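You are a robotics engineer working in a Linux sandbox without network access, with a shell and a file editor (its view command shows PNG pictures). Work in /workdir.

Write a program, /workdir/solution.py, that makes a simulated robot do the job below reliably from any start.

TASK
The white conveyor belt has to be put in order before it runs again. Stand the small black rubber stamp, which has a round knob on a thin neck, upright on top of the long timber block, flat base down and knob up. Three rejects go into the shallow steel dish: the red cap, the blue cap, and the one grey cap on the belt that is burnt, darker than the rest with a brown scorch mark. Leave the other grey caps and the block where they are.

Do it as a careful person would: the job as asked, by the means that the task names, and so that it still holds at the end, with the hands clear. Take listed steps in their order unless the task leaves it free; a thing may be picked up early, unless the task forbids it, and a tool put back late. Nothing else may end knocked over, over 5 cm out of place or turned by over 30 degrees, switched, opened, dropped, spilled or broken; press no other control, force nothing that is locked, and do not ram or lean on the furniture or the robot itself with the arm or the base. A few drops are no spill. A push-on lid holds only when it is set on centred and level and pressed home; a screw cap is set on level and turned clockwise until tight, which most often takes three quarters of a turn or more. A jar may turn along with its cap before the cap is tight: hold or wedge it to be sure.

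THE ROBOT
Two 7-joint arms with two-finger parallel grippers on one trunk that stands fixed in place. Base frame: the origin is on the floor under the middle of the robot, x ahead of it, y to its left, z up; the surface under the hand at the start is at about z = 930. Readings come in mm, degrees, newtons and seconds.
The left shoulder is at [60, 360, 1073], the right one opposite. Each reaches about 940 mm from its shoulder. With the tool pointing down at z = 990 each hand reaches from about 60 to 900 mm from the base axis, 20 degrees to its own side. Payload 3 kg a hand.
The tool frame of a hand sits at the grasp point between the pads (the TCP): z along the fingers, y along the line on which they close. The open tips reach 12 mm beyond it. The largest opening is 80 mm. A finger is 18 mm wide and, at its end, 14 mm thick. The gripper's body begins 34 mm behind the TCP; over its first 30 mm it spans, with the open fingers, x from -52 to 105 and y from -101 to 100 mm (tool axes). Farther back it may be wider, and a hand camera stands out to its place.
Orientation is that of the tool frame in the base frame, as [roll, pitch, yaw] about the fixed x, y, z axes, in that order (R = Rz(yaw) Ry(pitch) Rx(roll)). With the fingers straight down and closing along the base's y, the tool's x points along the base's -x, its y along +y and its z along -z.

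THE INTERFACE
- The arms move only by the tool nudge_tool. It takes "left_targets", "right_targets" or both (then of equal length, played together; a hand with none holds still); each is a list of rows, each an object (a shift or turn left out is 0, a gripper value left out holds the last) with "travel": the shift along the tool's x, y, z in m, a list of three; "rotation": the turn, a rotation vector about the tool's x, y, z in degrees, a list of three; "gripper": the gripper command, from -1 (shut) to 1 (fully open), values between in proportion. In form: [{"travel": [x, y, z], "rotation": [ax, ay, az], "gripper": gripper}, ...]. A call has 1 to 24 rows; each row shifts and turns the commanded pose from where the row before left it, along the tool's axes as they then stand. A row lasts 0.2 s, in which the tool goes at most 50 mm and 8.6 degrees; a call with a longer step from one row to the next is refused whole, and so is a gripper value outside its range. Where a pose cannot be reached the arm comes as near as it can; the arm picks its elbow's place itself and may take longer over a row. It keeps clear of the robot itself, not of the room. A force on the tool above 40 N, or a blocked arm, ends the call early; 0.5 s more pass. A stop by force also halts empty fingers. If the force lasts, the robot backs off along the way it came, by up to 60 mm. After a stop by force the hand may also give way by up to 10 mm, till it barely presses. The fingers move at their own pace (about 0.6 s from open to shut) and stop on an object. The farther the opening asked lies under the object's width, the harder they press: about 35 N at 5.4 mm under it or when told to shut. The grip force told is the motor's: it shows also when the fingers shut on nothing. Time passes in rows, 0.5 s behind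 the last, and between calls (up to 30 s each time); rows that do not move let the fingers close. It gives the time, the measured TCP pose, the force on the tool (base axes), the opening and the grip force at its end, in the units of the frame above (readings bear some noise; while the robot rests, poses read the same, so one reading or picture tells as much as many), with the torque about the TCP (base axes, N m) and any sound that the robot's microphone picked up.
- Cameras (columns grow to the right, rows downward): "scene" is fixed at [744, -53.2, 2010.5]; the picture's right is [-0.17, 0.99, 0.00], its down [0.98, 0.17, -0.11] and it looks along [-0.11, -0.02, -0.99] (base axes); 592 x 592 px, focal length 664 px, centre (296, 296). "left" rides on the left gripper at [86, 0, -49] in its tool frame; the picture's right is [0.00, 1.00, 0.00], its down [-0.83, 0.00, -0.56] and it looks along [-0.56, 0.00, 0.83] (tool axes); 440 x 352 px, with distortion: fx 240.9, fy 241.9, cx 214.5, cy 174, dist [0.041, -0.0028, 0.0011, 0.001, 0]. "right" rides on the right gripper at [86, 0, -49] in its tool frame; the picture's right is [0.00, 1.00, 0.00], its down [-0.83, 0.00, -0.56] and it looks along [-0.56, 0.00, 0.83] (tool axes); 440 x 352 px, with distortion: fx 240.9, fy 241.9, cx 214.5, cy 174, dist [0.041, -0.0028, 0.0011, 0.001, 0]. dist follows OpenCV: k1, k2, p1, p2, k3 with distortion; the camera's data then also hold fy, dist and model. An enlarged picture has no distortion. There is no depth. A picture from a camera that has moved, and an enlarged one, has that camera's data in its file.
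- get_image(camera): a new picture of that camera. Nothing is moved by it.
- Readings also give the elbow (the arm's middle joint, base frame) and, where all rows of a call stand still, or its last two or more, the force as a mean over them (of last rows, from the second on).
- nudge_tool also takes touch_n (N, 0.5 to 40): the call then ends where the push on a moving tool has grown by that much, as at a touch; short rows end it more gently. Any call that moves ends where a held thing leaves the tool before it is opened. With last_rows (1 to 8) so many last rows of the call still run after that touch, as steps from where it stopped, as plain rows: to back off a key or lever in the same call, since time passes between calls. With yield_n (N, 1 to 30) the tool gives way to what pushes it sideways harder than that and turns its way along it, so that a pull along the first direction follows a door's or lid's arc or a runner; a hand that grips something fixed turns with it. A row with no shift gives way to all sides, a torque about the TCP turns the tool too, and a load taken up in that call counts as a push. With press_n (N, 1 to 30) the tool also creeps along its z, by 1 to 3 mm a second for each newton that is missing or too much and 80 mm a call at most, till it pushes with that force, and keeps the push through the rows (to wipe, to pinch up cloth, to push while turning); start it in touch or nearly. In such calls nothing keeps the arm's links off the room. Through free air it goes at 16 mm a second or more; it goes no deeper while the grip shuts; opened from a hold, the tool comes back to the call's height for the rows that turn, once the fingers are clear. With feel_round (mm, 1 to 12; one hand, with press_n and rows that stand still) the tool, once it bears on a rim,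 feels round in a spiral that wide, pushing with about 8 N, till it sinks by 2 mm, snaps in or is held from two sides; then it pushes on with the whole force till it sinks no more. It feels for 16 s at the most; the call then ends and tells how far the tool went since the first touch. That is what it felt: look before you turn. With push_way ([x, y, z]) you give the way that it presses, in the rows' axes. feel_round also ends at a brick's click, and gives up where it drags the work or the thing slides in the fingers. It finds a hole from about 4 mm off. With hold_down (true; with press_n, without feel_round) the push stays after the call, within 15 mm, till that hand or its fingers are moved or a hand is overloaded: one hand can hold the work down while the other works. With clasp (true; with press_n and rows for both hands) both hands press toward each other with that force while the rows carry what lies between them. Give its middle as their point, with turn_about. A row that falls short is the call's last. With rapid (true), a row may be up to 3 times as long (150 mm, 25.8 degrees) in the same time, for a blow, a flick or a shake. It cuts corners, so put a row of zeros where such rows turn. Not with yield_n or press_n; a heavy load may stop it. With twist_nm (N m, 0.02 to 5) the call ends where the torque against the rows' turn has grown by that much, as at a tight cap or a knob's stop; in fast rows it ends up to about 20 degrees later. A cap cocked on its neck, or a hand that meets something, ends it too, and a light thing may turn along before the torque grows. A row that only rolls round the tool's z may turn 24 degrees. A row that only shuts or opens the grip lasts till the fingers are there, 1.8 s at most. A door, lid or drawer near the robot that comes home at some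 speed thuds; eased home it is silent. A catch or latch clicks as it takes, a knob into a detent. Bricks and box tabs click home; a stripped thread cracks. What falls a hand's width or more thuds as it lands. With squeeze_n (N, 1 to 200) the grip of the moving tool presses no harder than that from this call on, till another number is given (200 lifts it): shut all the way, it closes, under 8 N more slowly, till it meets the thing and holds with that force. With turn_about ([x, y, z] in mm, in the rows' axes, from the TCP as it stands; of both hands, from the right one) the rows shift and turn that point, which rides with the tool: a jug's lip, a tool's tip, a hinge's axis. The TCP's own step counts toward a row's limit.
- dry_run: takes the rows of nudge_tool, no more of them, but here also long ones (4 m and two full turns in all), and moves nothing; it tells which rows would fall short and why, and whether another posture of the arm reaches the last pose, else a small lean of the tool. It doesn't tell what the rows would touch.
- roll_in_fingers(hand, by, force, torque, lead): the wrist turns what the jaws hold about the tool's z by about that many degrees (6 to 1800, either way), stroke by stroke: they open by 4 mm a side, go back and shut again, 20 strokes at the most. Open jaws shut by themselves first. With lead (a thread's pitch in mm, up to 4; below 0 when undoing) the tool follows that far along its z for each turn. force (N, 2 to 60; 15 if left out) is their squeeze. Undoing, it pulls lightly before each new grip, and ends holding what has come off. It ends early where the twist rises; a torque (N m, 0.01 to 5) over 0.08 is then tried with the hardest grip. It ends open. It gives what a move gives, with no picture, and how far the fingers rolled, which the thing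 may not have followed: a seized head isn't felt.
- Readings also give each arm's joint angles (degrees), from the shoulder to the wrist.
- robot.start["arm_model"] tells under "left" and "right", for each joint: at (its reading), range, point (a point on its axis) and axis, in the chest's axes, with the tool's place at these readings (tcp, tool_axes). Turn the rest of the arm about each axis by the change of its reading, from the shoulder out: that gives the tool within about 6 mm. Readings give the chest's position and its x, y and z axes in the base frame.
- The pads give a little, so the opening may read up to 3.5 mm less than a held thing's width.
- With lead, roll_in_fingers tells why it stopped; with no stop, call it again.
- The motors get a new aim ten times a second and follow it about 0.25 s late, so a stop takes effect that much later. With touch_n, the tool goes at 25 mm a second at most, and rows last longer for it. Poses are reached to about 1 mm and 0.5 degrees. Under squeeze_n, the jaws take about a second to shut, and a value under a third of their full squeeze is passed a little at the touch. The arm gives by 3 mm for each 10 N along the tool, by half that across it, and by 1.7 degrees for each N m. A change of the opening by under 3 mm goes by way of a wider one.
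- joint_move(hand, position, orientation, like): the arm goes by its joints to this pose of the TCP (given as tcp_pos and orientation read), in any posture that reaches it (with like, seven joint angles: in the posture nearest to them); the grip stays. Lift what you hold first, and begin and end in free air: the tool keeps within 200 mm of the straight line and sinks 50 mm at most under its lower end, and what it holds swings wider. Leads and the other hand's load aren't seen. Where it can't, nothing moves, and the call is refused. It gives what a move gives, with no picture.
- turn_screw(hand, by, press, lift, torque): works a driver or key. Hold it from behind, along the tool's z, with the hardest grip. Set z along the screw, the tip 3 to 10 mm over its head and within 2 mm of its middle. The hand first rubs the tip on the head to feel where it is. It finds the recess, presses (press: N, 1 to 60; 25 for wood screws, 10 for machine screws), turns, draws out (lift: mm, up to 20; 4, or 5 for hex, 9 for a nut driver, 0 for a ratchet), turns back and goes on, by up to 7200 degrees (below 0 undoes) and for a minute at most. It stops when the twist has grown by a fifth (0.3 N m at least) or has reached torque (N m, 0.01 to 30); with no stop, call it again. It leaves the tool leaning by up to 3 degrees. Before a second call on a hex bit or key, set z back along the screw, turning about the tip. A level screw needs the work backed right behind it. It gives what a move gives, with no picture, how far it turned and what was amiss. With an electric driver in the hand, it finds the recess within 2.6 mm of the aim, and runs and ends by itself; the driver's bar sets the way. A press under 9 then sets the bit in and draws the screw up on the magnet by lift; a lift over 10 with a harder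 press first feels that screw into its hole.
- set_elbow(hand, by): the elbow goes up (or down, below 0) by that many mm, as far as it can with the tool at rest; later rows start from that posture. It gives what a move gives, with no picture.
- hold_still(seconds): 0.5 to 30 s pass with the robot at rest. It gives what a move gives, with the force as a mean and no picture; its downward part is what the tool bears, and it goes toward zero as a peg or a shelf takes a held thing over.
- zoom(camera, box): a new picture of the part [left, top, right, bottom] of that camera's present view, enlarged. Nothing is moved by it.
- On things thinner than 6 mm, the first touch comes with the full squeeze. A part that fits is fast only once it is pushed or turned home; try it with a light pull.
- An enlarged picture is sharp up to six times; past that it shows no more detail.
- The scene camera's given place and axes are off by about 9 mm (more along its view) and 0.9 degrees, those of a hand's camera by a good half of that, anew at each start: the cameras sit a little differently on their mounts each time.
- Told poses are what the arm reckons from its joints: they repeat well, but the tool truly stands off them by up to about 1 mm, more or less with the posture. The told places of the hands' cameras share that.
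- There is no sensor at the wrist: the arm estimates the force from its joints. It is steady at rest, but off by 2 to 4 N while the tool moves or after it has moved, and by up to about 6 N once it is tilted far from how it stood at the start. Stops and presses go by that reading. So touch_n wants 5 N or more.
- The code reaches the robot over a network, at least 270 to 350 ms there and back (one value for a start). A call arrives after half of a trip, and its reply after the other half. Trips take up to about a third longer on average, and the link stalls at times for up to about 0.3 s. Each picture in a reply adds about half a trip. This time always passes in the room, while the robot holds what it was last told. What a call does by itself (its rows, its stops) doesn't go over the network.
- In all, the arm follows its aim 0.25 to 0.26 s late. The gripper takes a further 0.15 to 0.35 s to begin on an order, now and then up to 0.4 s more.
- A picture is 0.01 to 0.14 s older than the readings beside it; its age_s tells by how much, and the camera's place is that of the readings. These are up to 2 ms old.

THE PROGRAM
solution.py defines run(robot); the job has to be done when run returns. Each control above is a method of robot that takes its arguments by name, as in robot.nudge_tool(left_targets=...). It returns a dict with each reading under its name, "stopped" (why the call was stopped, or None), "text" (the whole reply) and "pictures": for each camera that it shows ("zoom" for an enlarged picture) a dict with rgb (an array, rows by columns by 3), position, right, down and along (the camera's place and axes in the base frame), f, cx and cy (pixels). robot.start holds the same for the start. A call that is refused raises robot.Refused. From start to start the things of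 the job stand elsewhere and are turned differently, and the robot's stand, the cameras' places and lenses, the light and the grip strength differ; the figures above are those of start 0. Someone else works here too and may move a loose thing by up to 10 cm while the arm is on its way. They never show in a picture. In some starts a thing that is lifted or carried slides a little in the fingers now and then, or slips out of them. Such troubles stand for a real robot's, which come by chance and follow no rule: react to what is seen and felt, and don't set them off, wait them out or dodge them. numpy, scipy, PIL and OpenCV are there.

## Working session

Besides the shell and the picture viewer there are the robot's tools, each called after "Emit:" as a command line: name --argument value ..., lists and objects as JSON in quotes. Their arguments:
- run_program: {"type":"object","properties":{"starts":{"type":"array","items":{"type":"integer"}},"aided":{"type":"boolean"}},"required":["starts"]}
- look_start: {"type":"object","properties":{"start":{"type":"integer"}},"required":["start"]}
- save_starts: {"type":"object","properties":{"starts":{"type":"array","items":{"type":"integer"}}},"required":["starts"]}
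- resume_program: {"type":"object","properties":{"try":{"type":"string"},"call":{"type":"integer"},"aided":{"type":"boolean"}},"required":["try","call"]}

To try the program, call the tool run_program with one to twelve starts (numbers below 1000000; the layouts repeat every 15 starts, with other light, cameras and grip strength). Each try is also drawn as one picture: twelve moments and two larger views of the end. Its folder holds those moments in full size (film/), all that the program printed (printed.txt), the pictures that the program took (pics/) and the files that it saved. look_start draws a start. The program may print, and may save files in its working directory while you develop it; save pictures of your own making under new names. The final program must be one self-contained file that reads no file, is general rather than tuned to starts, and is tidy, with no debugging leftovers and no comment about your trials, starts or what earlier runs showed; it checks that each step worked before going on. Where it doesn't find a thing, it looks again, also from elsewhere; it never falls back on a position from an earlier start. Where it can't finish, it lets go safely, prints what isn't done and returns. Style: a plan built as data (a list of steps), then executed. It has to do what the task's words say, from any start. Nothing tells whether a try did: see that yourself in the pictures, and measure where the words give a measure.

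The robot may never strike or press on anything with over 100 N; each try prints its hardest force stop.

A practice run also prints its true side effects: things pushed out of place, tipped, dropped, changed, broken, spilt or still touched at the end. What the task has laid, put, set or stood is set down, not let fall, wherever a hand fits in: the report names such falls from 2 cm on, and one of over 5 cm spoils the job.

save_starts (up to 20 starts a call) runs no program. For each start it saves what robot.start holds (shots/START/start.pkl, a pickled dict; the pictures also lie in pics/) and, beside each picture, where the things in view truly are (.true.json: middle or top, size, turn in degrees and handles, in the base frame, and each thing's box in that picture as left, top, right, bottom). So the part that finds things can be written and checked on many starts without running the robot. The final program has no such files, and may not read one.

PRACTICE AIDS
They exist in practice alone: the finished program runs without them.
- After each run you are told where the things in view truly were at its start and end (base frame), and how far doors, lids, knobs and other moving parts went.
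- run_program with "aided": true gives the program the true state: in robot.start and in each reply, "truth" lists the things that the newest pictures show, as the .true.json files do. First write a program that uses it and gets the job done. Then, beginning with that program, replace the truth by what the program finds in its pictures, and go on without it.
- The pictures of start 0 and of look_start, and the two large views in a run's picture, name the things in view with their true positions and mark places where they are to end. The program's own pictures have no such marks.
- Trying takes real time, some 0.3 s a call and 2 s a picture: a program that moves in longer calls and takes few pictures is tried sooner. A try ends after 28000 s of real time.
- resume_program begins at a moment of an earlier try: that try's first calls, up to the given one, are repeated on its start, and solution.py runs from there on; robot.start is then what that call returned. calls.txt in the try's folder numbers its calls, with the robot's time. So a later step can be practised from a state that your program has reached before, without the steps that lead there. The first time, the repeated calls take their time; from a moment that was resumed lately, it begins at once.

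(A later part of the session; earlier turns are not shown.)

```bash
cd /workdir/dev; cat p7_job.py; cat hook.py build.py replay.py ptest.py rtest.py
```

```text
from p6_rake import *


# ---------------------------------------------------------------- doing the job

PARK = ((330, 540, 1320), 0, 0)
LOOKOUTS = (((660, 20, 1210), 60, -8), ((560, 130, 1270), -10, -10), ((700, 190, 1250), -90, -10),
            ((800, 90, 1250), -175, -30), ((520, 420, 1230), 170, -20))
WIDTHS = {"stamp": (22.0, 35.0), "cap": (15.0, 44.0), "dish": (1.2, 12.0)}
LAST_LOOK = {"stamp": HOVER, "cap": HOVER, "dish": 2 * HOVER}
LANDMARKS = ("block", "stamp", "red cap", "blue cap")
LEAST_SCORCH = 20.0
ATTEMPTS = 12


def mirrored(hand, place, heading, lean):
    side = 1.0 if hand == "left" else -1.0
    return hand_pose(np.multiply(place, [1, side, 1]), side * heading, lean)


def apart(a, b):
    return np.linalg.norm(a.place - b.place)


def unmoved(before, now, slack):
    """Whether two sightings of a thing agree within so many mm and degrees; a block's two ends are alike."""
    ends = (0, 180) if before.shape == "block" else (0,)
    return before.rest == now.rest and any(max(gap(before.pose @ turn(Z, end), now.pose)) < slack for end in ends)


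@dataclass
class Load:
    """What a hand holds: its name, its pose in the tool's frame, and the fingers' opening on it."""
    hand: str
    name: str
    hold: np.ndarray
    width: float


class Worker:
    def __init__(self, robot):
        self.rig, self.world = Rig(robot), World()
        self.planner = RakePlanner(self.rig.arms, self.world)
        self.load = None
        self.mislaid = set()

    # ---- getting about

    def carried(self, hand):
        return self.load.name if self.load and self.load.hand == hand else None

    def bulk(self, hand):
        """Spheres, in the tool's frame, that cover a hand and what it holds."""
        load = [carry(self.load.hold, skin_balls(shape_of(self.load.name)))] if self.carried(hand) else []
        return np.vstack([HAND_BALLS, finger_balls(self.rig.opening(hand)), *load])

    def travel(self, hand, goal, onward=()):
        """Bring the hand to the goal: low and straight for a short way or a level carry, else aloft by the joints."""
        rig, name = self.rig, self.carried(hand)
        self.park(HANDS[1 - HANDS.index(hand)])
        start = rig.pose(hand)
        distance, angle = gap(start, goal)
        if (distance < 160 and angle < 50) or (name and max(start[2, 2], goal[2, 2]) < -0.65):
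            route = self.planner.route(hand, start, goal, self.bulk(hand), [name])
            if route is not None and rig.reaches(hand, np.array([*route, *onward])):
                for stop in route:
                    rig.glide(hand, stop, CARRY_PACE if name else FREE_PACE)
                return
        self.fly(hand, goal)

    def fly(self, hand, goal):
        rig, bulk = self.rig, self.bulk(hand)
        pace = CARRY_PACE if self.carried(hand) else FREE_PACE
        rig.glide(hand, self.planner.aloft(hand, rig.pose(hand), bulk), pace)
        swung = [rig.swing(hand, *stop) for stop in zip(*self.planner.flight(hand, rig.joints(hand), goal, bulk))]
        if not swung[-1]:
            raise Mishap(f"the {hand} arm finds no way to its goal")
        rig.glide(hand, goal, pace)

    def park(self, hand):
        if gap(self.rig.pose(hand), mirrored(hand, *PARK))[0] > 20:
            self.fly(hand, mirrored(hand, *PARK))

    def stow(self):
        for hand in HANDS:
            self.park(hand)

    # ---- looking

    def views_from(self, posts):
        """A picture from each of the hands' posts that can be got to."""
        for hand, pose in posts:
            try:
                self.travel(hand, pose)
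            except Mishap as mishap:
                print('no view', mishap)
                continue
            yield self.rig.look(hand)

    def overviews(self):
        """Pictures of the whole belt: from the scene camera, then from each free hand at its lookouts."""
        self.stow()
        yield self.rig.look("scene")
        yield from self.views_from((hand, mirrored(hand, *lookout)) for hand, lookout in product(HANDS, LOOKOUTS)
                                   if not self.carried(hand))

    def close_ups(self, place, distance=230.0):
        """Pictures of one place, each from another side."""
        hands = [hand for hand in HANDS if not self.carried(hand)]
        return self.views_from(self.planner.viewpoints(place, distance, hands))

    def survey(self):
        """Find the things and the belt's edges, and learn how the cameras sit."""
        world, sightings = self.world, []
        views = list(self.overviews())
        for name in LANDMARKS:
            found = [(view, thing) for view in views for thing in view.find(name, world)[:1]]
            if found:
                best = max((thing for _, thing in found),
                           key=lambda one: one.quality + sum(two.quality for _, two in found if apart(one, two) < 20))
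                world.things[name] = best
                sightings += [(view, name, thing) for view, thing in found
                              if apart(thing, best) < (70 if view.camera == "scene" else 30)]
        if "block" not in world.things:
            raise Mishap("the block is not seen")
        self.rig.mounts, poses = calibrate(sightings, world.things, self.rig.mounts)
        for name, pose in poses.items():
            world.things[name].pose = pose
        for view in views:
            view.set_mount(self.rig.mounts[view.camera])
            view.mask_robot()
        dishes = [dish for view in views for dish in view.find_dish(world)]
        if dishes:
            world.things["dish"] = max(dishes, key=lambda dish: dish.quality)
        world.low, world.high = belt_edges(views, world)
        world.greys = grey_caps(views, world)

    def pick_out_burnt_cap(self):
        """Look closely at the grey caps, the darkest first, till one shows the scorch mark."""
        world = self.world
        self.stow()
        scene = self.rig.look("scene")
        doubtful = list(world.greys)
        for cap in world.greys:
            if any(cap is other for other in doubtful) and scene.sees(cap.place + ring(25, 0, 8), world).all():
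                close = self.rig.enlarge(scene, cap.place, 170)
                doubtful = [other for other in doubtful if not close.sees(other.place + ring(25, 0, 8), world).all()]
                if self.spot("burnt cap", close):
                    return
        for cap in doubtful + world.greys:
            view = next(self.close_ups(cap.place), None)
            if view and self.spot("burnt cap", self.rig.enlarge(view, cap.place, 120)):
                return
        raise Mishap("no grey cap shows a scorch mark")

    def burnt_caps(self, view):
        """What may be the burnt cap in a picture: a scorched cap, or once that was seen, a grey one in its place."""
        world, last = self.world, self.world.things.get("burnt cap")
        caps = [cap for cap in view.find("grey cap", world) if not world.in_dish(cap.place)]
        found = sorted((cap for cap in caps if view.scorch(cap) > LEAST_SCORCH), key=view.scorch, reverse=True)
        if last:
            found += [cap for cap in caps if apart(cap, last) < 20 and all(apart(cap, grey) > 25 for grey in world.greys)]
            if world.in_dish(last.place) or "burnt cap" in self.mislaid:
                found += view.find_grey_in_dish(world) if "dish" in world.things else []
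        return found

    def spot(self, name, view):
        """Take a thing's place from a picture, if the picture shows it."""
        world = self.world
        if name == "dish":
            found = [dish for dish in view.find_dish(world) if dish.quality > 0.35]
        else:
            found = self.burnt_caps(view) if name == "burnt cap" else view.find(name, world)
        print('  spot', name, view.camera, found and (found[0].place.round().tolist(), found[0].rest, round(float(found[0].quality), 2)))
        if found:
            world.things[name] = found[0]
            world.greys = [grey for grey in world.greys if apart(grey, found[0]) > 20]
            self.mislaid.discard(name)
        return bool(found)

    def search(self, name):
        """Look for a thing where it was last known, then all over the belt."""
        last = self.world.things.get(name)
        near = islice(self.close_ups(last.place, 450.0 if name == "block" else 300.0), 2) if last else []
        if not any(self.spot(name, view) for view in chain(near, self.overviews())):
            self.mislaid.add(name)
            raise Mishap(f"the {name} is not found")

    def stays(self, name, hand, slack):
        """Look at a thing again, from a hand that hovers there if it can, and tell whether it is where it was."""
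        before, hover = self.world.things[name], self.rig.pose(hand)
        if name == "block" and not self.rig.look("scene").belies(before):
            return True
        if name == "block" or not self.spot(name, self.rig.look(hand)):
            self.search(name)
            if unmoved(before, self.world.things[name], slack):
                self.travel(hand, hover)
        return unmoved(before, self.world.things[name], slack)

    # ---- handling

    def take(self, name, move):
        """Grip and lift a thing. Tells False, with nothing touched, where it lies otherwise than planned for."""
        rig, hand, planned = self.rig, move.hand, self.world.things[name]
        rig.grip(hand, OPENINGS[planned.shape])
        self.travel(hand, backed(move.grasp, LAST_LOOK[planned.shape]), [move.grasp])
        if not self.stays(name, hand, 10):
            return False
        hold = np.linalg.inv(move.grasp) @ planned.pose
        grasp = self.world.things[name].pose @ np.linalg.inv(hold)
        rig.glide(hand, backed(grasp, 30), CARRY_PACE)
        rig.glide(hand, grasp, SLOW_PACE, touch_n=10)
        width = rig.grip(hand, 0)
        print('gripped', name, width, np.round(gap(rig.pose(hand), grasp), 1))
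        least, most = WIDTHS[planned.shape]
        if not least < width < most:
            raise Mishap(f"the fingers shut to {width:.0f} mm on the {name}")
        self.load = Load(hand, name, hold, width)
        rig.glide(hand, lifted(grasp), SLOW_PACE)
        self.check_hold()
        return True

    def check_hold(self):
        load = self.load
        before, load.width = load.width, self.rig.opening(load.hand)
        if load.width < 1.2:
            self.lose_track()
            raise Mishap(f"the {load.name} has slipped out of the fingers")
        if abs(load.width - before) > 5:
            raise Mishap(f"the {load.name} has slid in the fingers")

    def lose_track(self):
        load, self.load = self.load, None
        self.world.things[load.name].pose[:2, 3] = (self.rig.pose(load.hand) @ load.hold)[:2, 3]
        self.mislaid.add(load.name)

    def deliver(self, goal):
        """Carry the held thing to the goal, see that the goal has not moved, and set the thing down there."""
        rig, planner, load = self.rig, self.planner, self.load
        for _ in range(3):
            release, cost = planner.release(load.name, planner.rests(load.name, goal), load.hand, load.hold,
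                                            rig.joints(load.hand))
            if not np.isfinite(cost):
                break
            self.travel(load.hand, planner.raised(load.hand, release, 90), [lifted(release), release])
            self.check_hold()
            if goal == "belt" or self.stays(goal, load.hand, 6):
                return self.set_down(release, goal)
        raise Mishap(f"there is no way to leave the {load.name} at the {goal}")

    def set_down(self, release, goal):
        """Lower the held thing till it is felt to stand, let go, and draw the hand back."""
        rig, load = self.rig, self.load
        rig.glide(load.hand, lifted(release), CARRY_PACE)
        rig.feel(load.hand, lifted(release, 8), SLOW_PACE, touch_n=8)
        touched = rig.feel(load.hand, lifted(release, -14), FINE_PACE, touch_n=5)
        self.check_hold()
        print('set down', load.name, bool(touched), (rig.pose(load.hand)[:3, 3] - release[:3, 3]).round(1), rig.reading[load.hand + '_contact_force'], rig.opening(load.hand))
        if not touched and goal == "block":
            rig.glide(load.hand, lifted(release), SLOW_PACE)
            self.mislaid.add(goal)
            raise Mishap(f"the {load.name} meets no {goal}")
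        self.world.things[load.name].pose = release @ load.hold
        self.let_go(load.hand, RELEASE_OPENINGS[shape_of(load.name)])

    def let_go(self, hand, opening):
        self.rig.grip(hand, opening)
        self.load, pose = None, self.rig.pose(hand)
        self.rig.glide(hand, backed(pose, 30), SLOW_PACE)
        self.rig.glide(hand, backed(pose), CARRY_PACE)

    def recover(self):
        """After a mishap: put down what a hand still holds, and draw low hands back."""
        rig = self.rig
        for _ in range(3):
            with suppress(Mishap):
                if self.load:
                    self.check_hold()
                    self.deliver("belt")
        if self.load:
            pose = rig.pose(self.load.hand)
            rig.feel(self.load.hand, lifted(pose, BELT_Z - pose[2, 3]), SLOW_PACE, touch_n=6)
            self.lose_track()
        for hand in HANDS:
            if rig.pose(hand)[2, 3] < SAFE_LEVEL - 20:
                with suppress(Mishap):
                    self.let_go(hand, min(rig.opening(hand) + 20, FULL_OPENING))

    def arrived(self, name, goal):
        thing = self.world.things[name]
        if goal == "dish":
            return self.world.in_dish(thing.place)
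        return thing.rest == "standing" and thing.floor == BLOCK_TOP

    def bring(self, name, goal):
        """One try at bringing a thing to its goal, or nearer to it; tells whether it is seen to be there."""
        for needed in (goal, name):
            if needed not in self.world.things or needed in self.mislaid:
                self.search(needed)
        if not self.arrived(name, goal):
            move = self.planner.next_move(name, goal)
            if move is None and name == "stamp":
                return self.rake()
            if move is None:
                raise Mishap(f"no hand can take hold of the {name}")
            print('move', name, move.hand, move.goal, round(move.cost, 1))
            if self.take(name, move):
                self.deliver(move.goal)
                self.mislaid.add(name)
                if not self.spot(name, self.rig.look(move.hand)):
                    self.search(name)
        return self.arrived(name, goal)

    # ---- raking

    def rake(self):
        """Sweep the stamp nearer with the empty dish, and put the dish back. Tells False, as the stamp is still to move."""
        world, planner = self.world, self.planner
        if "dish" not in world.things or "dish" in self.mislaid:
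            self.search("dish")
        if any(world.in_dish(world.things[name].place) for name in REJECTS if name in world.things):
            raise Mishap("the stamp lies out of reach, and the dish is no longer free to serve as a rake")
        hands = sorted(HANDS, key=lambda hand: np.linalg.norm(world.things["stamp"].place - planner.arms[hand].shoulder))
        stroke = next((stroke for stroke in map(planner.stroke, hands) if stroke and planner.fetch_dish(stroke)), None)
        if stroke is None:
            raise Mishap("the stamp lies out of reach, even for the dish as a rake")
        if self.take("dish", planner.fetch_dish(stroke)):
            self.mislaid.add("stamp")
            self.sweep(stroke)
            self.deliver("belt")
            self.stow()
            scene = self.rig.look("scene")
            for name in ("dish", "red cap", "blue cap"):
                self.spot(name, scene)
        return False

    def sweep(self, stroke):
        rig, planner, hand = self.rig, self.planner, stroke.hand
        self.fly(hand, planner.swung_up(hand, stroke.start, 120))
        self.check_hold()
        rig.look('scene')
        rig.glide(hand, planner.swung_up(hand, stroke.start, 40), CARRY_PACE)
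        rig.glide(hand, stroke.start, SLOW_PACE, touch_n=10)
        print('dipped', np.round(gap(rig.pose(hand), stroke.start), 1), rig.joints(hand), rig.reading[hand + '_contact_force'])
        rig.look('scene')
        end = shift(stroke.way) @ stroke.start
        print('swept', rig.feel(hand, end, SLOW_PACE, touch_n=12), np.round(gap(rig.pose(hand), end), 1), rig.opening(hand))
        rig.look('scene')
        self.world.things["stamp"].pose = shift(rig.pose(hand)[:3, 3] - stroke.start[:3, 3]) @ self.world.things["stamp"].pose
        rig.glide(hand, shift(-8 * unit(stroke.way)) @ rig.pose(hand), SLOW_PACE)
        rig.glide(hand, planner.swung_up(hand, rig.pose(hand), 120), CARRY_PACE)

    def review(self):
        """Look at all four things again, so that any that is out of place is fetched once more."""
        self.stow()
        scene = self.rig.look("scene")
        for name in ("dish", "stamp", *REJECTS):
            thing = self.world.things.get(name)
            seen = thing is not None and scene.sees(thing.place[None]).all()
            if not (seen and self.spot(name, self.rig.enlarge(scene, thing.place, 240))):
                self.mislaid.add(name)


@dataclass
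class Step:
    what: str
    action: object
    arguments: tuple = ()


TIDYING = [
    Step("stand the stamp on the block", Worker.bring, ("stamp", "block")),
    Step("put the red cap into the dish", Worker.bring, ("red cap", "dish")),
    Step("put the blue cap into the dish", Worker.bring, ("blue cap", "dish")),
    Step("put the burnt cap into the dish", Worker.bring, ("burnt cap", "dish")),
]
PLAN = [
    Step("survey the belt", Worker.survey),
    Step("pick out the burnt cap", Worker.pick_out_burnt_cap),
    *TIDYING,
    Step("look the work over", Worker.review),
    *TIDYING,
    Step("draw the hands clear", Worker.stow),
]


def execute(worker, step):
    """Try a step till it works; tells False after too many tries, or when the same mishap keeps coming back."""
    mishaps = []
    for _ in range(ATTEMPTS):
        try:
            if step.action(worker, *step.arguments) is not False:
                return True
        except Mishap as mishap:
            print(f"{step.what}: {mishap}")
            worker.recover()
            mishaps.append(str(mishap))
            if mishaps.count(str(mishap)) == 3:
                break
    return False


def run(robot):
    worker = Worker(robot)
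    done = {step.what: execute(worker, step) for step in PLAN}
    undone = [what for what, worked in done.items() if not worked]
    print("Not done: " + "; ".join(undone) if undone else "All done.")
import pickle, time as _time
_run = run
class _Spy:
    def __init__(self, robot): self.r = robot; self.start = robot.start; self.Refused = robot.Refused; self.n = 0; self.truth = robot.start.get('truth')
    def __getattr__(self, name):
        def call(**kw):
            try: out = getattr(self.r, name)(**kw)
            except self.r.Refused as e:
                print('   [refused]', name, str(e)[:260]); raise
            self.n += 1
            if out.get('truth') and out.get('pictures'): self.truth = out['truth']
            if name == 'dry_run' and 'fall short' in out['text']: print('   [dry]', out['text'][:300].replace('\n', ' '))
            return out
        return call
_look = Rig.look
_views = []
def _spy_look(self, *a, **k):
    v = _look(self, *a, **k)
    rgb, colour, framed = v.rgb, v.colour, v.framed
    c = View.__new__(View); c.__dict__.update(v.__dict__); c.rgb = None; c.colour = colour.astype(np.float16); c.framed = framed.astype(np.float16)
    W = _W[0].world
    pickle.dump(dict(view=c.__dict__, n=self.robot.n, things={n: t.__dict__ for n, t in W.things.items()}, greys=[g.__dict__ for g in W.greys], low=W.low, high=W.high, load=_W[0].load and _W[0].load.__dict__, poses={h: self.pose(h) for h in HANDS}, truth=self.robot.truth), open('view%03d.pkl' % self.robot.n, 'wb'))
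    return v
Rig.look = _spy_look
_W = [None]
_init = Worker.__init__
def _spy_init(self, robot): _W[0] = self; _init(self, robot)
Worker.__init__ = _spy_init
import builtins as _b
_log = []
def print(*a):
    s = ' '.join(map(str, a)); open('log.txt', 'a').write('%s: %s\n' % (_W[0] and _W[0].rig.robot.n, s))
    if s.startswith(('Not done', 'All done', 'real', 'stand the', 'put the', 'pick out', 'survey', 'look the', 'draw the')): _b.print(s[:200])
def run(robot):
    np.set_printoptions(precision=1, suppress=True); t0 = _time.time()
    _run(_Spy(robot)); print('real %.0f s' % (_time.time() - t0))
import re,sys,glob
parts=sorted(glob.glob('/workdir/dev/p[0-9]_*.py'))
text=''.join(re.sub(r'^from p\d_\w+ import \*\n','',open(p).read()) for p in parts)
if len(sys.argv)>1: text+='\n\n'+open(sys.argv[1]).read()
open('/workdir/solution.py','w').write(text); compile(text,'s','exec'); print(len(text.splitlines()),'lines')
import sys; sys.path.insert(0,'/workdir/dev')
import pickle,glob,time
from p7_job import *
np.set_printoptions(precision=1,suppress=True,linewidth=200)
def load(f):
    d=pickle.load(open(f,'rb')); v=View.__new__(View); v.__dict__.update(d['view']); v.colour=v.colour.astype(np.float32); v.framed=v.framed.astype(np.float32)
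    W=World(); W.things={n:Thing(**t) for n,t in d['things'].items()}; W.greys=[Thing(**g) for g in d['greys']]; W.low,W.high=d['low'],d['high']
    return v,W,d
def picture(v,things=(),k=1):
    im=np.clip(v.colour[:,:,::-1]*215,0,255).astype(np.uint8).copy(); im[~v.free]=im[~v.free]//2+np.array([0,0,90],np.uint8)
    im=cv2.resize(im,None,fx=k,fy=k,interpolation=cv2.INTER_CUBIC)
    for th in things:
        for part in SHAPES[th.shape]:
            px=(v.project(apply(th.pose,part))+0.5)*k-0.5; cv2.polylines(im,[cv2.convexHull(np.round(np.clip(px,-5e3,5e3)*8).astype(np.int32))],True,(0,200,0),1,shift=3)
    return im
def sheet(ims,fn='/tmp/d.png',cols=4,h=352):
    ims=[cv2.resize(im,(int(im.shape[1]*h/im.shape[0]),h)) for im in ims]; w=max(im.shape[1] for im in ims)
    ims=[np.pad(im,((0,0),(0,w-im.shape[1]),(0,0))) for im in ims]
    while len(ims)%cols: ims.append(ims[0]*0)
    cv2.imwrite(fn,np.vstack([np.hstack(ims[k:k+cols]) for k in range(0,len(ims),cols)]))
from study import *
from p5_plan import *
from rake_study import things as bs
def true_world(i):
    t=truth(i); W=World(); Tb,Ts=bs(i)
    W.things['block']=Thing('block',Tb); W.things['stamp']=Thing('stamp',Ts,'lying')
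    s=start(i); p=s['pictures']['scene']; rgb=np.asarray(p['rgb']).astype(float)
    for x in t:
        c=np.array(x['centre'])
        if x['name']=='steel parts dish': W.things['dish']=Thing('dish',shift([c[0],c[1],930]))
        elif x['name']=='burnt cap': W.things['burnt cap']=Thing('cap',shift([c[0],c[1],941.3]))
        elif x['name']=='moulded cap':
            th=Thing('cap',shift([c[0],c[1],941.3]))
            if x['tilt']==0 and c[2]<945: W.things['blue cap' if 'red cap' in W.things else 'red cap']=th
            else: W.greys.append(th)
    b=W.things['burnt cap'].place[:2]
    W.low,W.high=b+[-392,-525],b+[508,790]
    return W
def desc(T): return '%s tilt %.0f'%(np.round(T[:3,3]),np.degrees(np.arccos(np.clip(-T[2,2],-1,1))))+' camz %.2f roll %.0f'%(T[2,0],np.degrees(np.arcsin(T[2,1])))
if __name__=='__main__':
  for i in map(int,sys.argv[1:]):
    try: W=true_world(i)
    except KeyError as e: print(i,'missing',e); continue
    P=Planner({h:Arm(h,start(i)) for h in HANDS},W)
    for name,goal in (('stamp','block'),('red cap','dish'),('blue cap','dish'),('burnt cap','dish')):
        if name not in W.things or goal not in W.things: print(i,name,'not in truth'); continue
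        for k in range(3):
            t0=time.time(); m=P.move(name,goal) or P.move(name,'belt')
            if m is None: print(i,name,'NO PLAN %.1fs'%(time.time()-t0)); break
            print(i,name,m.hand,m.goal,'cost %.1f'%m.cost,desc(m.grasp),'->',desc(m.release),'%.1fs'%(time.time()-t0),flush=True)
            th=W.things[name]; th.pose=m.release@np.linalg.inv(m.grasp)@th.pose
            if m.goal==goal: break
from ptest import *
from p6_rake import *
np.set_printoptions(precision=1,suppress=True,linewidth=200)
def after(P,s):
    W=P.world; st=W.things['stamp']; D=s.start@np.linalg.inv(s.pinch); pts=apply(D,SHAPES['dish'][0]); pts=pts[np.argsort(pts[:,2])[:36]]
    a=pushed(st,pts[None],s.way[None])[0]; b=carry(st.pose,STAMP_BALLS)
    ang=bearing(a[-1]-a[1])-bearing(b[-1]-b[1])
    return shift(a[1,:3])@turn(Z,ang)@shift(-b[1,:3])@st.pose
if __name__=='__main__':
  for i in map(int,sys.argv[1:]):
    W=true_world(i); P=RakePlanner({h:Arm(h,start(i)) for h in HANDS},W); pinch=None
    for k in range(6):
        t=time.time(); s=P.stroke('left',pinch)
        if s is None: print(i,'none %.0fs'%(time.time()-t)); break
        if pinch is None: pinch=turn(Z,-bearing(s.pinch[:3,3]))@s.pinch
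        W.things['stamp'].pose=after(P,s); h=P.holds('stamp')
        print(i,'slack %.0f'%P.arms['left'].slack(s.start),desc(s.start),'way',s.way,'->',W.things['stamp'].place,'%.0f'%bearing(W.things['stamp'].pose[:3,2]),'hold',h and (round(h[0][0],1),h[0][1]),'%.0fs'%(time.time()-t),flush=True)
        if h and h[0][0]<3: break
```

```bash
cd /workdir/runs; ls | tail -20; for s in 2 4; do echo == $s; cut -c1-220 013_start$s/log.txt; done
```

```text
010_start3
011_start0
011_start5
012_start0
012_start1
012_start10
012_start13
012_start5
013_start1
013_start10
013_start11
013_start12
013_start13
013_start2
013_start4
013_start5
013_start6
013_start7
013_start8
013_start9
== 2
48:   spot burnt cap scene []
49:   spot burnt cap scene []
50:   spot burnt cap scene ([818.0, -284.0, 941.0], 'flat', 0.8)
50: move stamp right block 6.3
55:   spot stamp right ([868.0, -83.0, 945.0], 'lying', 0.78)
58: gripped stamp 28.2 [0.4 0.3]
60:    [refused] joint_move it found no way there; nothing moved
60:    [refused] joint_move it found no way there; nothing moved
60:    [refused] joint_move it found no way there; nothing moved
60:    [refused] joint_move it found no way there; nothing moved
60: stand the stamp on the block: the right arm finds no way to its goal
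65: set down stamp True [-0.2 -0.4  3.7] [-0.6, -1.2, 0.8] 28.2
71: move stamp left block 0.7
80:   spot stamp left ([569.0, 50.0, 945.0], 'lying', 0.89)
83: gripped stamp 29.1 [0.6 0.1]
90: belies 0.0 38.41002577518457 10502.398476243325
93: set down stamp True [ 0.3  0.2 -1. ] [-0.6, 1.7, 2.1] 29.1
97:   spot stamp left []
100:   spot stamp left []
105:   spot stamp right ([859.0, -26.0, 1020.0], 'standing', 0.94)
105: move red cap right dish 2.4
110:   spot red cap right ([640.0, -76.0, 941.0], 'flat', 1.0)
113: gripped red cap 38.4 [0.3 0.3]
117:   spot dish right ([500.0, -457.0, 930.0], 'flat', 0.55)
120: set down red cap True [ 0.5  0.1 -0.8] [0.3, -0.9, 1.7] 38.1
124:   spot red cap right ([531.0, -456.0, 956.0], 'flat', 1.0)
124: move blue cap left belt 0.0
130:   spot blue cap left ([634.0, 215.0, 941.0], 'flat', 1.0)
133: gripped blue cap 38.9 [0.5 0.2]
139: set down blue cap True [ 0.   0.3 -0.5] [-0.8, -0.7, 1.1] 38.8
143:   spot blue cap left ([569.0, -2.0, 941.0], 'flat', 1.0)
143: move burnt cap right belt 0.7
152:   spot burnt cap right ([812.0, -285.0, 941.0], 'flat', 0.67)
155: gripped burnt cap 35.7 [0.8 0.4]
163: set down burnt cap True [0.8 0.1 0.7] [0.5, -1.5, 0.5] 35.7
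167:   spot burnt cap right ([570.0, 107.0, 941.0], 'flat', 0.65)
172:   spot dish scene []
173:   spot stamp scene ([858.0, -25.0, 1020.0], 'standing', 1.0)
174:   spot red cap scene ([529.0, -459.0, 956.0], 'flat', 1.0)
175:   spot blue cap scene ([571.0, -1.0, 941.0], 'flat', 1.0)
176:   spot burnt cap scene ([572.0, 106.0, 941.0], 'flat', 0.88)
179:   spot dish right ([501.0, -456.0, 930.0], 'flat', 0.77)
179: move blue cap right belt 0.0
184:   spot blue cap right ([572.0, -0.0, 941.0], 'flat', 1.0)
187: gripped blue cap 39.4 [0.9 0.4]
193: set down blue cap True [0.3 0.1 0.1] [1.6, -0.1, 2.0] 39.4
197:   spot blue cap right ([571.0, 1.0, 941.0], 'flat', 1.0)
197: move burnt cap left belt 0.4
205:   spot burnt cap left ([566.0, 104.0, 941.0], 'flat', 0.75)
208: gripped burnt cap 38.1 [0.4 0.1]
214: set down burnt cap True [ 0.2 -0.6 -0.3] [0.3, -0.3, 1.7] 38.2
218:   spot burnt cap left ([573.0, 100.0, 941.0], 'flat', 0.61)
221: All done.
221: real 575 s
== 4
48:   spot burnt cap scene []
49:   spot burnt cap scene []
50:   spot burnt cap scene []
51:   spot burnt cap scene ([870.0, -234.0, 941.0], 'flat', 0.88)
51: move stamp right block 6.8
56:   spot stamp right []
64:   spot stamp left ([577.0, -59.0, 945.0], 'lying', 0.81)
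75: gripped stamp 28.2 [1. 0.]
82: belies 0.0 0.0 10171.835586200168
85: set down stamp True [ 0.1 -0.4 -1.5] [-3.5, 0.6, -1.3] 28.2
89:   spot stamp right ([478.0, 590.0, 945.0], 'lying', 0.54)
```

```bash
cd /workdir/runs; for s in 1 5 10; do echo == $s; cut -c1-200 013_start$s/log.txt; done
```

```text
== 1
48:   spot burnt cap scene []
49:   spot burnt cap scene []
50:   spot burnt cap scene ([869.0, -236.0, 941.0], 'flat', 0.96)
50: stroke left [221. 105. 269. 101.  -5.  15. 106.   0.  40.] 11.0 (array([221., 105., 269., 101.,  -5.,  15., 106.,   0.,  40.]), np.float64(11.0))
50: fetch 0.6215381457225636
50: fetch 0.6215381457225636
56:   spot dish left ([720.0, -201.0, 930.0], 'flat', 0.66)
59: gripped dish 2.7 [3.3 0.9]
68: dipped [3.3 0.9] [  2.9  64.   19.8  43.2  33.3  31.7 -43.3] [1.3, 2.1, 4.0]
70: swept stopped in row 5 (left hand): the force on the tool changed by as much as was asked; the commanded pose now lies on the row's line, as far along as the tool got [89.9  1.1] 2.7
81: set down dish True [-0.5  0.3  4.2] [0.8, -0.2, -0.9] 2.7
89:   spot dish scene ([722.0, -203.0, 930.0], 'flat', 0.88)
89:   spot red cap scene ([797.0, -11.0, 941.0], 'flat', 1.0)
89:   spot blue cap scene ([708.0, 71.0, 941.0], 'flat', 1.0)
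93:   spot stamp right ([953.0, 113.0, 945.0], 'lying', 0.83)
93: stroke left [221. 214. 336. 110.  48.  13. 228.   1. -27.] 8.1 (array([221., 214., 336., 110.,  48.,  13., 228.,   1., -27.]), np.float64(8.1))
93: fetch 0.0
93: fetch 0.0
100:   spot dish left ([725.0, -197.0, 930.0], 'flat', 0.58)
103: gripped dish 2.7 [1.7 0.8]
106:    [refused] joint_move it found no way there; nothing moved
106: stand the stamp on the block: the left arm finds no way to its goal
111: set down dish True [ 0.  -0.2  2.2] [-0.4, -0.4, -2.1] 2.7
124:   spot stamp right ([952.0, 110.0, 945.0], 'lying', 0.82)
124: stroke left [221. 224. 333. 109.  47.  15. 235.   1. -32.] 7.8 (array([221., 224., 333., 109.,  47.,  15., 235.,   1., -32.]), np.float64(7.8))
124: fetch 0.0
124: fetch 0.0
131:   spot dish left ([722.0, -196.0, 930.0], 'flat', 0.56)
134: gripped dish 2.7 [1.4 0.8]
137:    [refused] joint_move it found no way there; nothing moved
137: stand the stamp on the block: the left arm finds no way to its goal
142: set down dish True [0.3 0.1 3.5] [1.6, 0.0, -2.0] 2.7
155:   spot stamp right ([953.0, 111.0, 945.0], 'lying', 0.79)
155: stroke left [222. 219. 334. 107.  46.  16. 234.   1. -29.] 8.1 (array([222., 219., 334., 107.,  46.,  16., 234.,   1., -29.]), np.float64(8.1))
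155: fetch 0.0
155: fetch 0.0
162:   spot dish left ([721.0, -194.0, 930.0], 'flat', 0.57)
165: gripped dish 3.7 [0.5 0.5]
168:    [refused] joint_move it found no way there; nothing moved
168: stand the stamp on the block: the left arm finds no way to its goal
173: set down dish True [ 1.  -0.   2.9] [-0.3, -1.2, -0.7] 3.4
179: move red cap right dish 1.2
188:   spot red cap right ([796.0, -8.0, 941.0], 'flat', 1.0)
191: gripped red cap 39.4 [0.5 0.2]
195:   spot dish right ([714.0, -196.0, 930.0], 'flat', 0.42)
198:   spot dish right ([714.0, -196.0, 930.0], 'flat', 0.46)
201: set down red cap True [-0.   0.5 -1.6] [1.0, 1.1, -0.2] 39.4
205:   spot red cap right ([745.0, -194.0, 956.0], 'flat', 1.0)
205: move blue cap right dish 0.9
213:   spot blue cap right ([708.0, 71.0, 941.0], 'flat', 1.0)
216: gripped blue cap 39.4 [0.6 0.3]
220:   spot dish right ([715.0, -196.0, 930.0], 'flat', 0.51)
223: set down blue cap True [-0.5  0.4 -1.5] [0.2, -0.4, -0.1] 39.4
227:   spot blue cap right ([696.0, -169.0, 956.0], 'flat', 1.0)
227: move burnt cap right dish 2.9
237:   spot burnt cap right ([867.0, -231.0, 941.0], 'flat', 0.75)
240: gripped burnt cap 35.4 [0.6 0.1]
245:   spot dish right ([719.0, -195.0, 930.0], 'flat', 0.46)
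248: set down burnt cap True [ 0.4  0.6 -0.9] [0.7, 0.5, 1.1] 35.4
252:   spot burnt cap right ([700.0, -225.0, 956.0], 'flat', 0.53)
257:   spot dish scene ([715.0, -199.0, 930.0], 'flat', 0.87)
258:   spot stamp scene ([956.0, 110.0, 945.0], 'lying', 0.9)
259:   spot red cap scene ([745.0, -198.0, 956.0], 'flat', 1.0)
260:   spot blue cap scene ([697.0, -170.0, 956.0], 'flat', 1.0)
261:   spot burnt cap scene ([705.0, -225.0, 956.0], 'flat', 0.74)
261: stand the stamp on the block: the stamp lies out of reach, and the dish is no longer free to serve as a rake
261: stand the stamp on the block: the stamp lies out of reach, and the dish is no longer free to serve as a rake
261: stand the stamp on the block: the stamp lies out of reach, and the dish is no longer free to serve as a rake
261: Not done: stand the stamp on the block
261: real 815 s
== 5
47:   spot burnt cap scene ([817.0, -284.0, 941.0], 'flat', 0.8)
47: stroke left [243. 116. 269.  97.  -1.  13. 117.   0.  44.] 10.5 (array([243., 116., 269.,  97.,  -1.,  13., 117.,   0.,  44.]), np.float64(10.5))
47: fetch 1.79570142087996
47: fetch 1.79570142087996
53:   spot dish left ([598.0, -371.0, 930.0], 'flat', 0.59)
56: gripped dish 4.5 [1.1 0.5]
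66: dipped [2.1 0.7] [  4.4  58.9  11.2  47.9  27.   31.3 -12.6] [-1.3, -0.4, 1.7]
68: swept None [0.6 0.5] 4.5
80: set down dish True [0.7 1.  3.5] [1.2, -0.2, 0.5] 3.9
89:   spot dish scene ([603.0, -372.0, 930.0], 'flat', 0.59)
89:   spot red cap scene ([611.0, -86.0, 941.0], 'flat', 1.0)
89:   spot blue cap scene ([572.0, 51.0, 941.0], 'flat', 1.0)
93:   spot stamp right ([954.0, 55.0, 945.0], 'lying', 0.78)
93: stroke left [163.  81. 319.  98.  51.  12.  91.   0.  44.] 8.9 (array([163.,  81., 319.,  98.,  51.,  12.,  91.,   0.,  44.]), np.float64(8.9))
93: fetch 1.8333753009314953
93: fetch 1.8333753009314953
102:   spot dish left ([604.0, -370.0, 930.0], 'flat', 0.61)
105: gripped dish 2.7 [2.1 1.2]
107: stand the stamp on the block: the left hand ended 60 mm from its aim (stopped in row 7 (left hand): the held thing left the tool; the commanded pose is now the measured one)
115:   spot stamp right ([955.0, 54.0, 945.0], 'lying', 0.71)
119:   spot dish right ([631.0, -338.0, 930.0], 'flat', 0.74)
119: stroke left [151.  74. 328.  95.  58.   8.  91.   1.  44.] 8.9 (array([151.,  74., 328.,  95.,  58.,   8.,  91.,   1.,  44.]), np.float64(8.9))
119: fetch 1.3310303270091948
119: fetch 1.3310303270091948
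130:   spot dish left ([630.0, -337.0, 930.0], 'flat', 0.6)
133: gripped dish 2.7 [2.2 0.9]
136: stand the stamp on the block: the left arm was stopped (stopped (left hand): the held thing left the tool; the commanded pose is now the measured one)
143:   spot stamp right []
148:   spot stamp scene ([958.0, 54.0, 945.0], 'lying', 0.98)
152:   spot dish right ([658.0, -300.0, 930.0], 'flat', 0.69)
152: stroke left [156.  84. 326.  99.  50.  12.  89.   1.  44.] 9.2 (array([156.,  84., 326.,  99.,  50.,  12.,  89.,   1.,  44.]), np.float64(9.2))
152: fetch 0.6351990270908334
152: fetch 0.6351990270908334
162:   spot dish left ([660.0, -299.0, 930.0], 'flat', 0.61)
165: gripped dish 4.8 [1.2 0.5]
174: dipped [0.8 0.3] [ 16.9  62.5  15.4  50.7  22.4  17.  -41.1] [0.6, -1.5, -1.3]
176: swept None [1.2 0.5] 4.8
182: stand the stamp on the block: the left arm was stopped (stopped (left hand): the held thing left the tool; the commanded pose is now the measured one)
187:   spot stamp left ([1002.0, 316.0, 1035.0], 'lying', 0.54)
187: move stamp left block 1.8
192:   spot stamp left []
195:   spot stamp left []
198:   spot stamp scene ([929.0, 107.0, 945.0], 'lying', 0.94)
203:   spot dish right ([788.0, -155.0, 930.0], 'flat', 0.7)
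203: stroke left [242. 234. 275.  81.  12.  11. 120.  -0. -21.] 10.5 (array([242., 234., 275.,  81.,  12.,  11., 120.,  -0., -21.]), np.float64(10.5))
203: fetch 0.0
203: fetch 0.0
213:   spot dish left ([790.0, -156.0, 930.0], 'flat', 0.55)
216: gripped dish 4.2 [0.6 0.7]
227: dipped [0.9 0.3] [  13.6   61.6    3.7   48.3    2.9   16.1 -156.2] [-1.4, -2.7, -2.0]
230: swept None [3.4 0.5] 4.2
243: set down dish True [ 0.2 -0.2  4.9] [-1.0, -1.0, -2.2] 4.2
251:   spot dish scene ([787.0, -154.0, 930.0], 'flat', 0.72)
251:   spot red cap scene ([611.0, -86.0, 941.0], 'flat', 1.0)
251:   spot blue cap scene ([572.0, 51.0, 941.0], 'flat', 1.0)
256:   spot stamp right ([917.0, -52.0, 945.0], 'lying', 0.82)
256: stroke right [-167.  227.    4.  111.  -16.    6.  133.    0.   45.] 0.0 (array([-167.,  227.,    4.,  111.,  -16.,    6.,  133.,    0.,   45.]), np.float64(0.0))
256: fetch 0.0008061222589854837
256: fetch 0.0008061222589854837
265:   spot dish right ([783.0, -157.0, 930.0], 'flat', 0.63)
268: gripped dish 2.7 [2.3 1.1]
271:    [refused] joint_move it found no way there; nothing moved
271: stand the stamp on the block: the right arm finds no way to its goal
276: set down dish True [ 0.3 -0.1  6.4] [0.6, 1.7, 1.8] 2.7
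287:   spot stamp right ([916.0, -55.0, 945.0], 'lying', 0.72)
287: stroke right [-169.  223.    0.  109.  -13.    6.  133.    1.   44.] 0.0 (array([-169.,  223.,    0.,  109.,  -13.,    6.,  133.,    1.,   44.]), np.float64(0.0))
287: fetch 0.0
287: fetch 0.0
293:   spot dish right ([776.0, -157.0, 930.0], 'flat', 0.63)
296: gripped dish 3.0 [2.3 0.6]
304: dipped [0.2 0.3] [ 34.7  57.8 -31.2  58.2 -47.5  15.6  30.8] [1.2, -0.4, 0.2]
307: swept None [2.5 0.2] 3.0
318: set down dish True [0.1 0.1 6.9] [0.9, 0.7, -1.1] 2.4
326:   spot dish scene ([774.0, -147.0, 930.0], 'flat', 0.7)
326:   spot red cap scene ([611.0, -86.0, 941.0], 'flat', 1.0)
326:   spot blue cap scene ([572.0, 51.0, 941.0], 'flat', 1.0)
331:   spot stamp left ([694.0, -47.0, 945.0], 'lying', 0.95)
331: move stamp left block 2.0
340:   spot stamp left ([693.0, -47.0, 945.0], 'lying', 0.94)
343: gripped stamp 28.8 [0.9 0.4]
351: belies 0.0 0.0 9378.488134995485
354: set down stamp True [-0.2 -0.3  0.4] [-1.5, -1.8, 1.2] 28.2
358:   spot stamp left []
364:   spot stamp left ([909.0, 190.0, 1020.0], 'standing', 0.97)
364: move red cap right dish 0.7
371:   spot red cap right ([612.0, -86.0, 941.0], 'flat', 1.0)
374: gripped red cap 38.7 [0.3 0.2]
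378:   spot dish right ([774.0, -146.0, 930.0], 'flat', 0.49)
381: set down red cap True [ 0.7  0.1 -1.6] [0.0, -0.4, 0.4] 38.4
385:   spot red cap right ([759.0, -118.0, 956.0], 'flat', 1.0)
385: move blue cap right dish 0.8
390:   spot blue cap right ([573.0, 51.0, 941.0], 'flat', 1.0)
393: gripped blue cap 39.6 [0.5 0.4]
397:   spot dish right ([774.0, -147.0, 930.0], 'flat', 0.44)
400: set down blue cap True [ 0.5 -0.  -1.3] [1.4, 0.8, 2.0] 39.6
404:   spot blue cap right ([758.0, -173.0, 956.0], 'flat', 1.0)
404: move burnt cap right dish 1.8
408:   spot burnt cap right ([817.0, -282.0, 941.0], 'flat', 0.68)
411: gripped burnt cap 35.7 [1.4 0.3]
416:   spot dish right ([763.0, -149.0, 930.0], 'flat', 0.42)
419:   spot dish right ([775.0, -147.0, 930.0], 'flat', 0.53)
422:   spot dish right ([775.0, -147.0, 930.0], 'flat', 0.44)
425: set down burnt cap True [ 0.6  0.1 -1.5] [0.8, -1.0, 2.6] 35.7
429:   spot burnt cap right ([795.0, -146.0, 956.0], 'flat', 0.73)
435:   spot dish scene ([774.0, -146.0, 930.0], 'flat', 0.71)
436:   spot stamp scene ([910.0, 190.0, 1020.0], 'standing', 1.0)
437:   spot red cap scene ([758.0, -119.0, 956.0], 'flat', 1.0)
438:   spot blue cap scene ([758.0, -174.0, 956.0], 'flat', 1.0)
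439:   spot burnt cap scene ([800.0, -145.0, 956.0], 'flat', 0.61)
439: All done.
439: real 1384 s
== 10
49:   spot burnt cap scene ([820.0, -236.0, 941.0], 'flat', 0.87)
49: stroke left [236. 172. 270.  90.  -8.  12. 126.  -0. -17.] 13.6 (array([236., 172., 270.,  90.,  -8.,  12., 126.,  -0., -17.]), np.float64(13.6))
49: fetch 0.0
49: fetch 0.0
54:   spot dish left ([621.0, -219.0, 930.0], 'flat', 0.6)
57: gripped dish 4.4 [1.8 0.7]
67: stand the stamp on the block: the left hand ended 9 mm from its aim (stopped in row 9 (left hand): the force on the tool changed by as much as was asked; the commanded pose now lies on the row's l
76: set down dish True [-0.1  1.2  4.5] [-1.2, 1.0, -1.4] 4.2
86:   spot stamp left []
90:   spot stamp scene ([971.0, 80.0, 945.0], 'lying', 0.89)
90: stroke left [236. 166. 269.  90.  -8.  14. 125.  -1. -22.] 13.9 (array([236., 166., 269.,  90.,  -8.,  14., 125.,  -1., -22.]), np.float64(13.9))
90: fetch 0.0
90: fetch 0.0
95:   spot dish left ([626.0, -219.0, 930.0], 'flat', 0.6)
98: gripped dish 2.6 [2.2 0.9]
108: dipped [3.4 0.6] [  13.9   75.3    8.9   23.3   26.5   24.4 -183. ] [-1.3, -2.0, 4.4]
110: swept stopped in row 6 (left hand): the force on the tool changed by as much as was asked; the commanded pose now lies on the row's line, as far along as the tool got [151.5   1.1] 2.4
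122: set down dish True [0.8 0.6 3.8] [-1.4, 2.2, -1.5] 2.4
129:   spot dish scene ([628.0, -222.0, 930.0], 'flat', 0.84)
129:   spot red cap scene ([630.0, 95.0, 941.0], 'flat', 1.0)
129:   spot blue cap scene ([604.0, 350.0, 941.0], 'flat', 0.99)
133:   spot stamp left ([1527.0, 454.0, 945.0], 'lying', 0.54)
```

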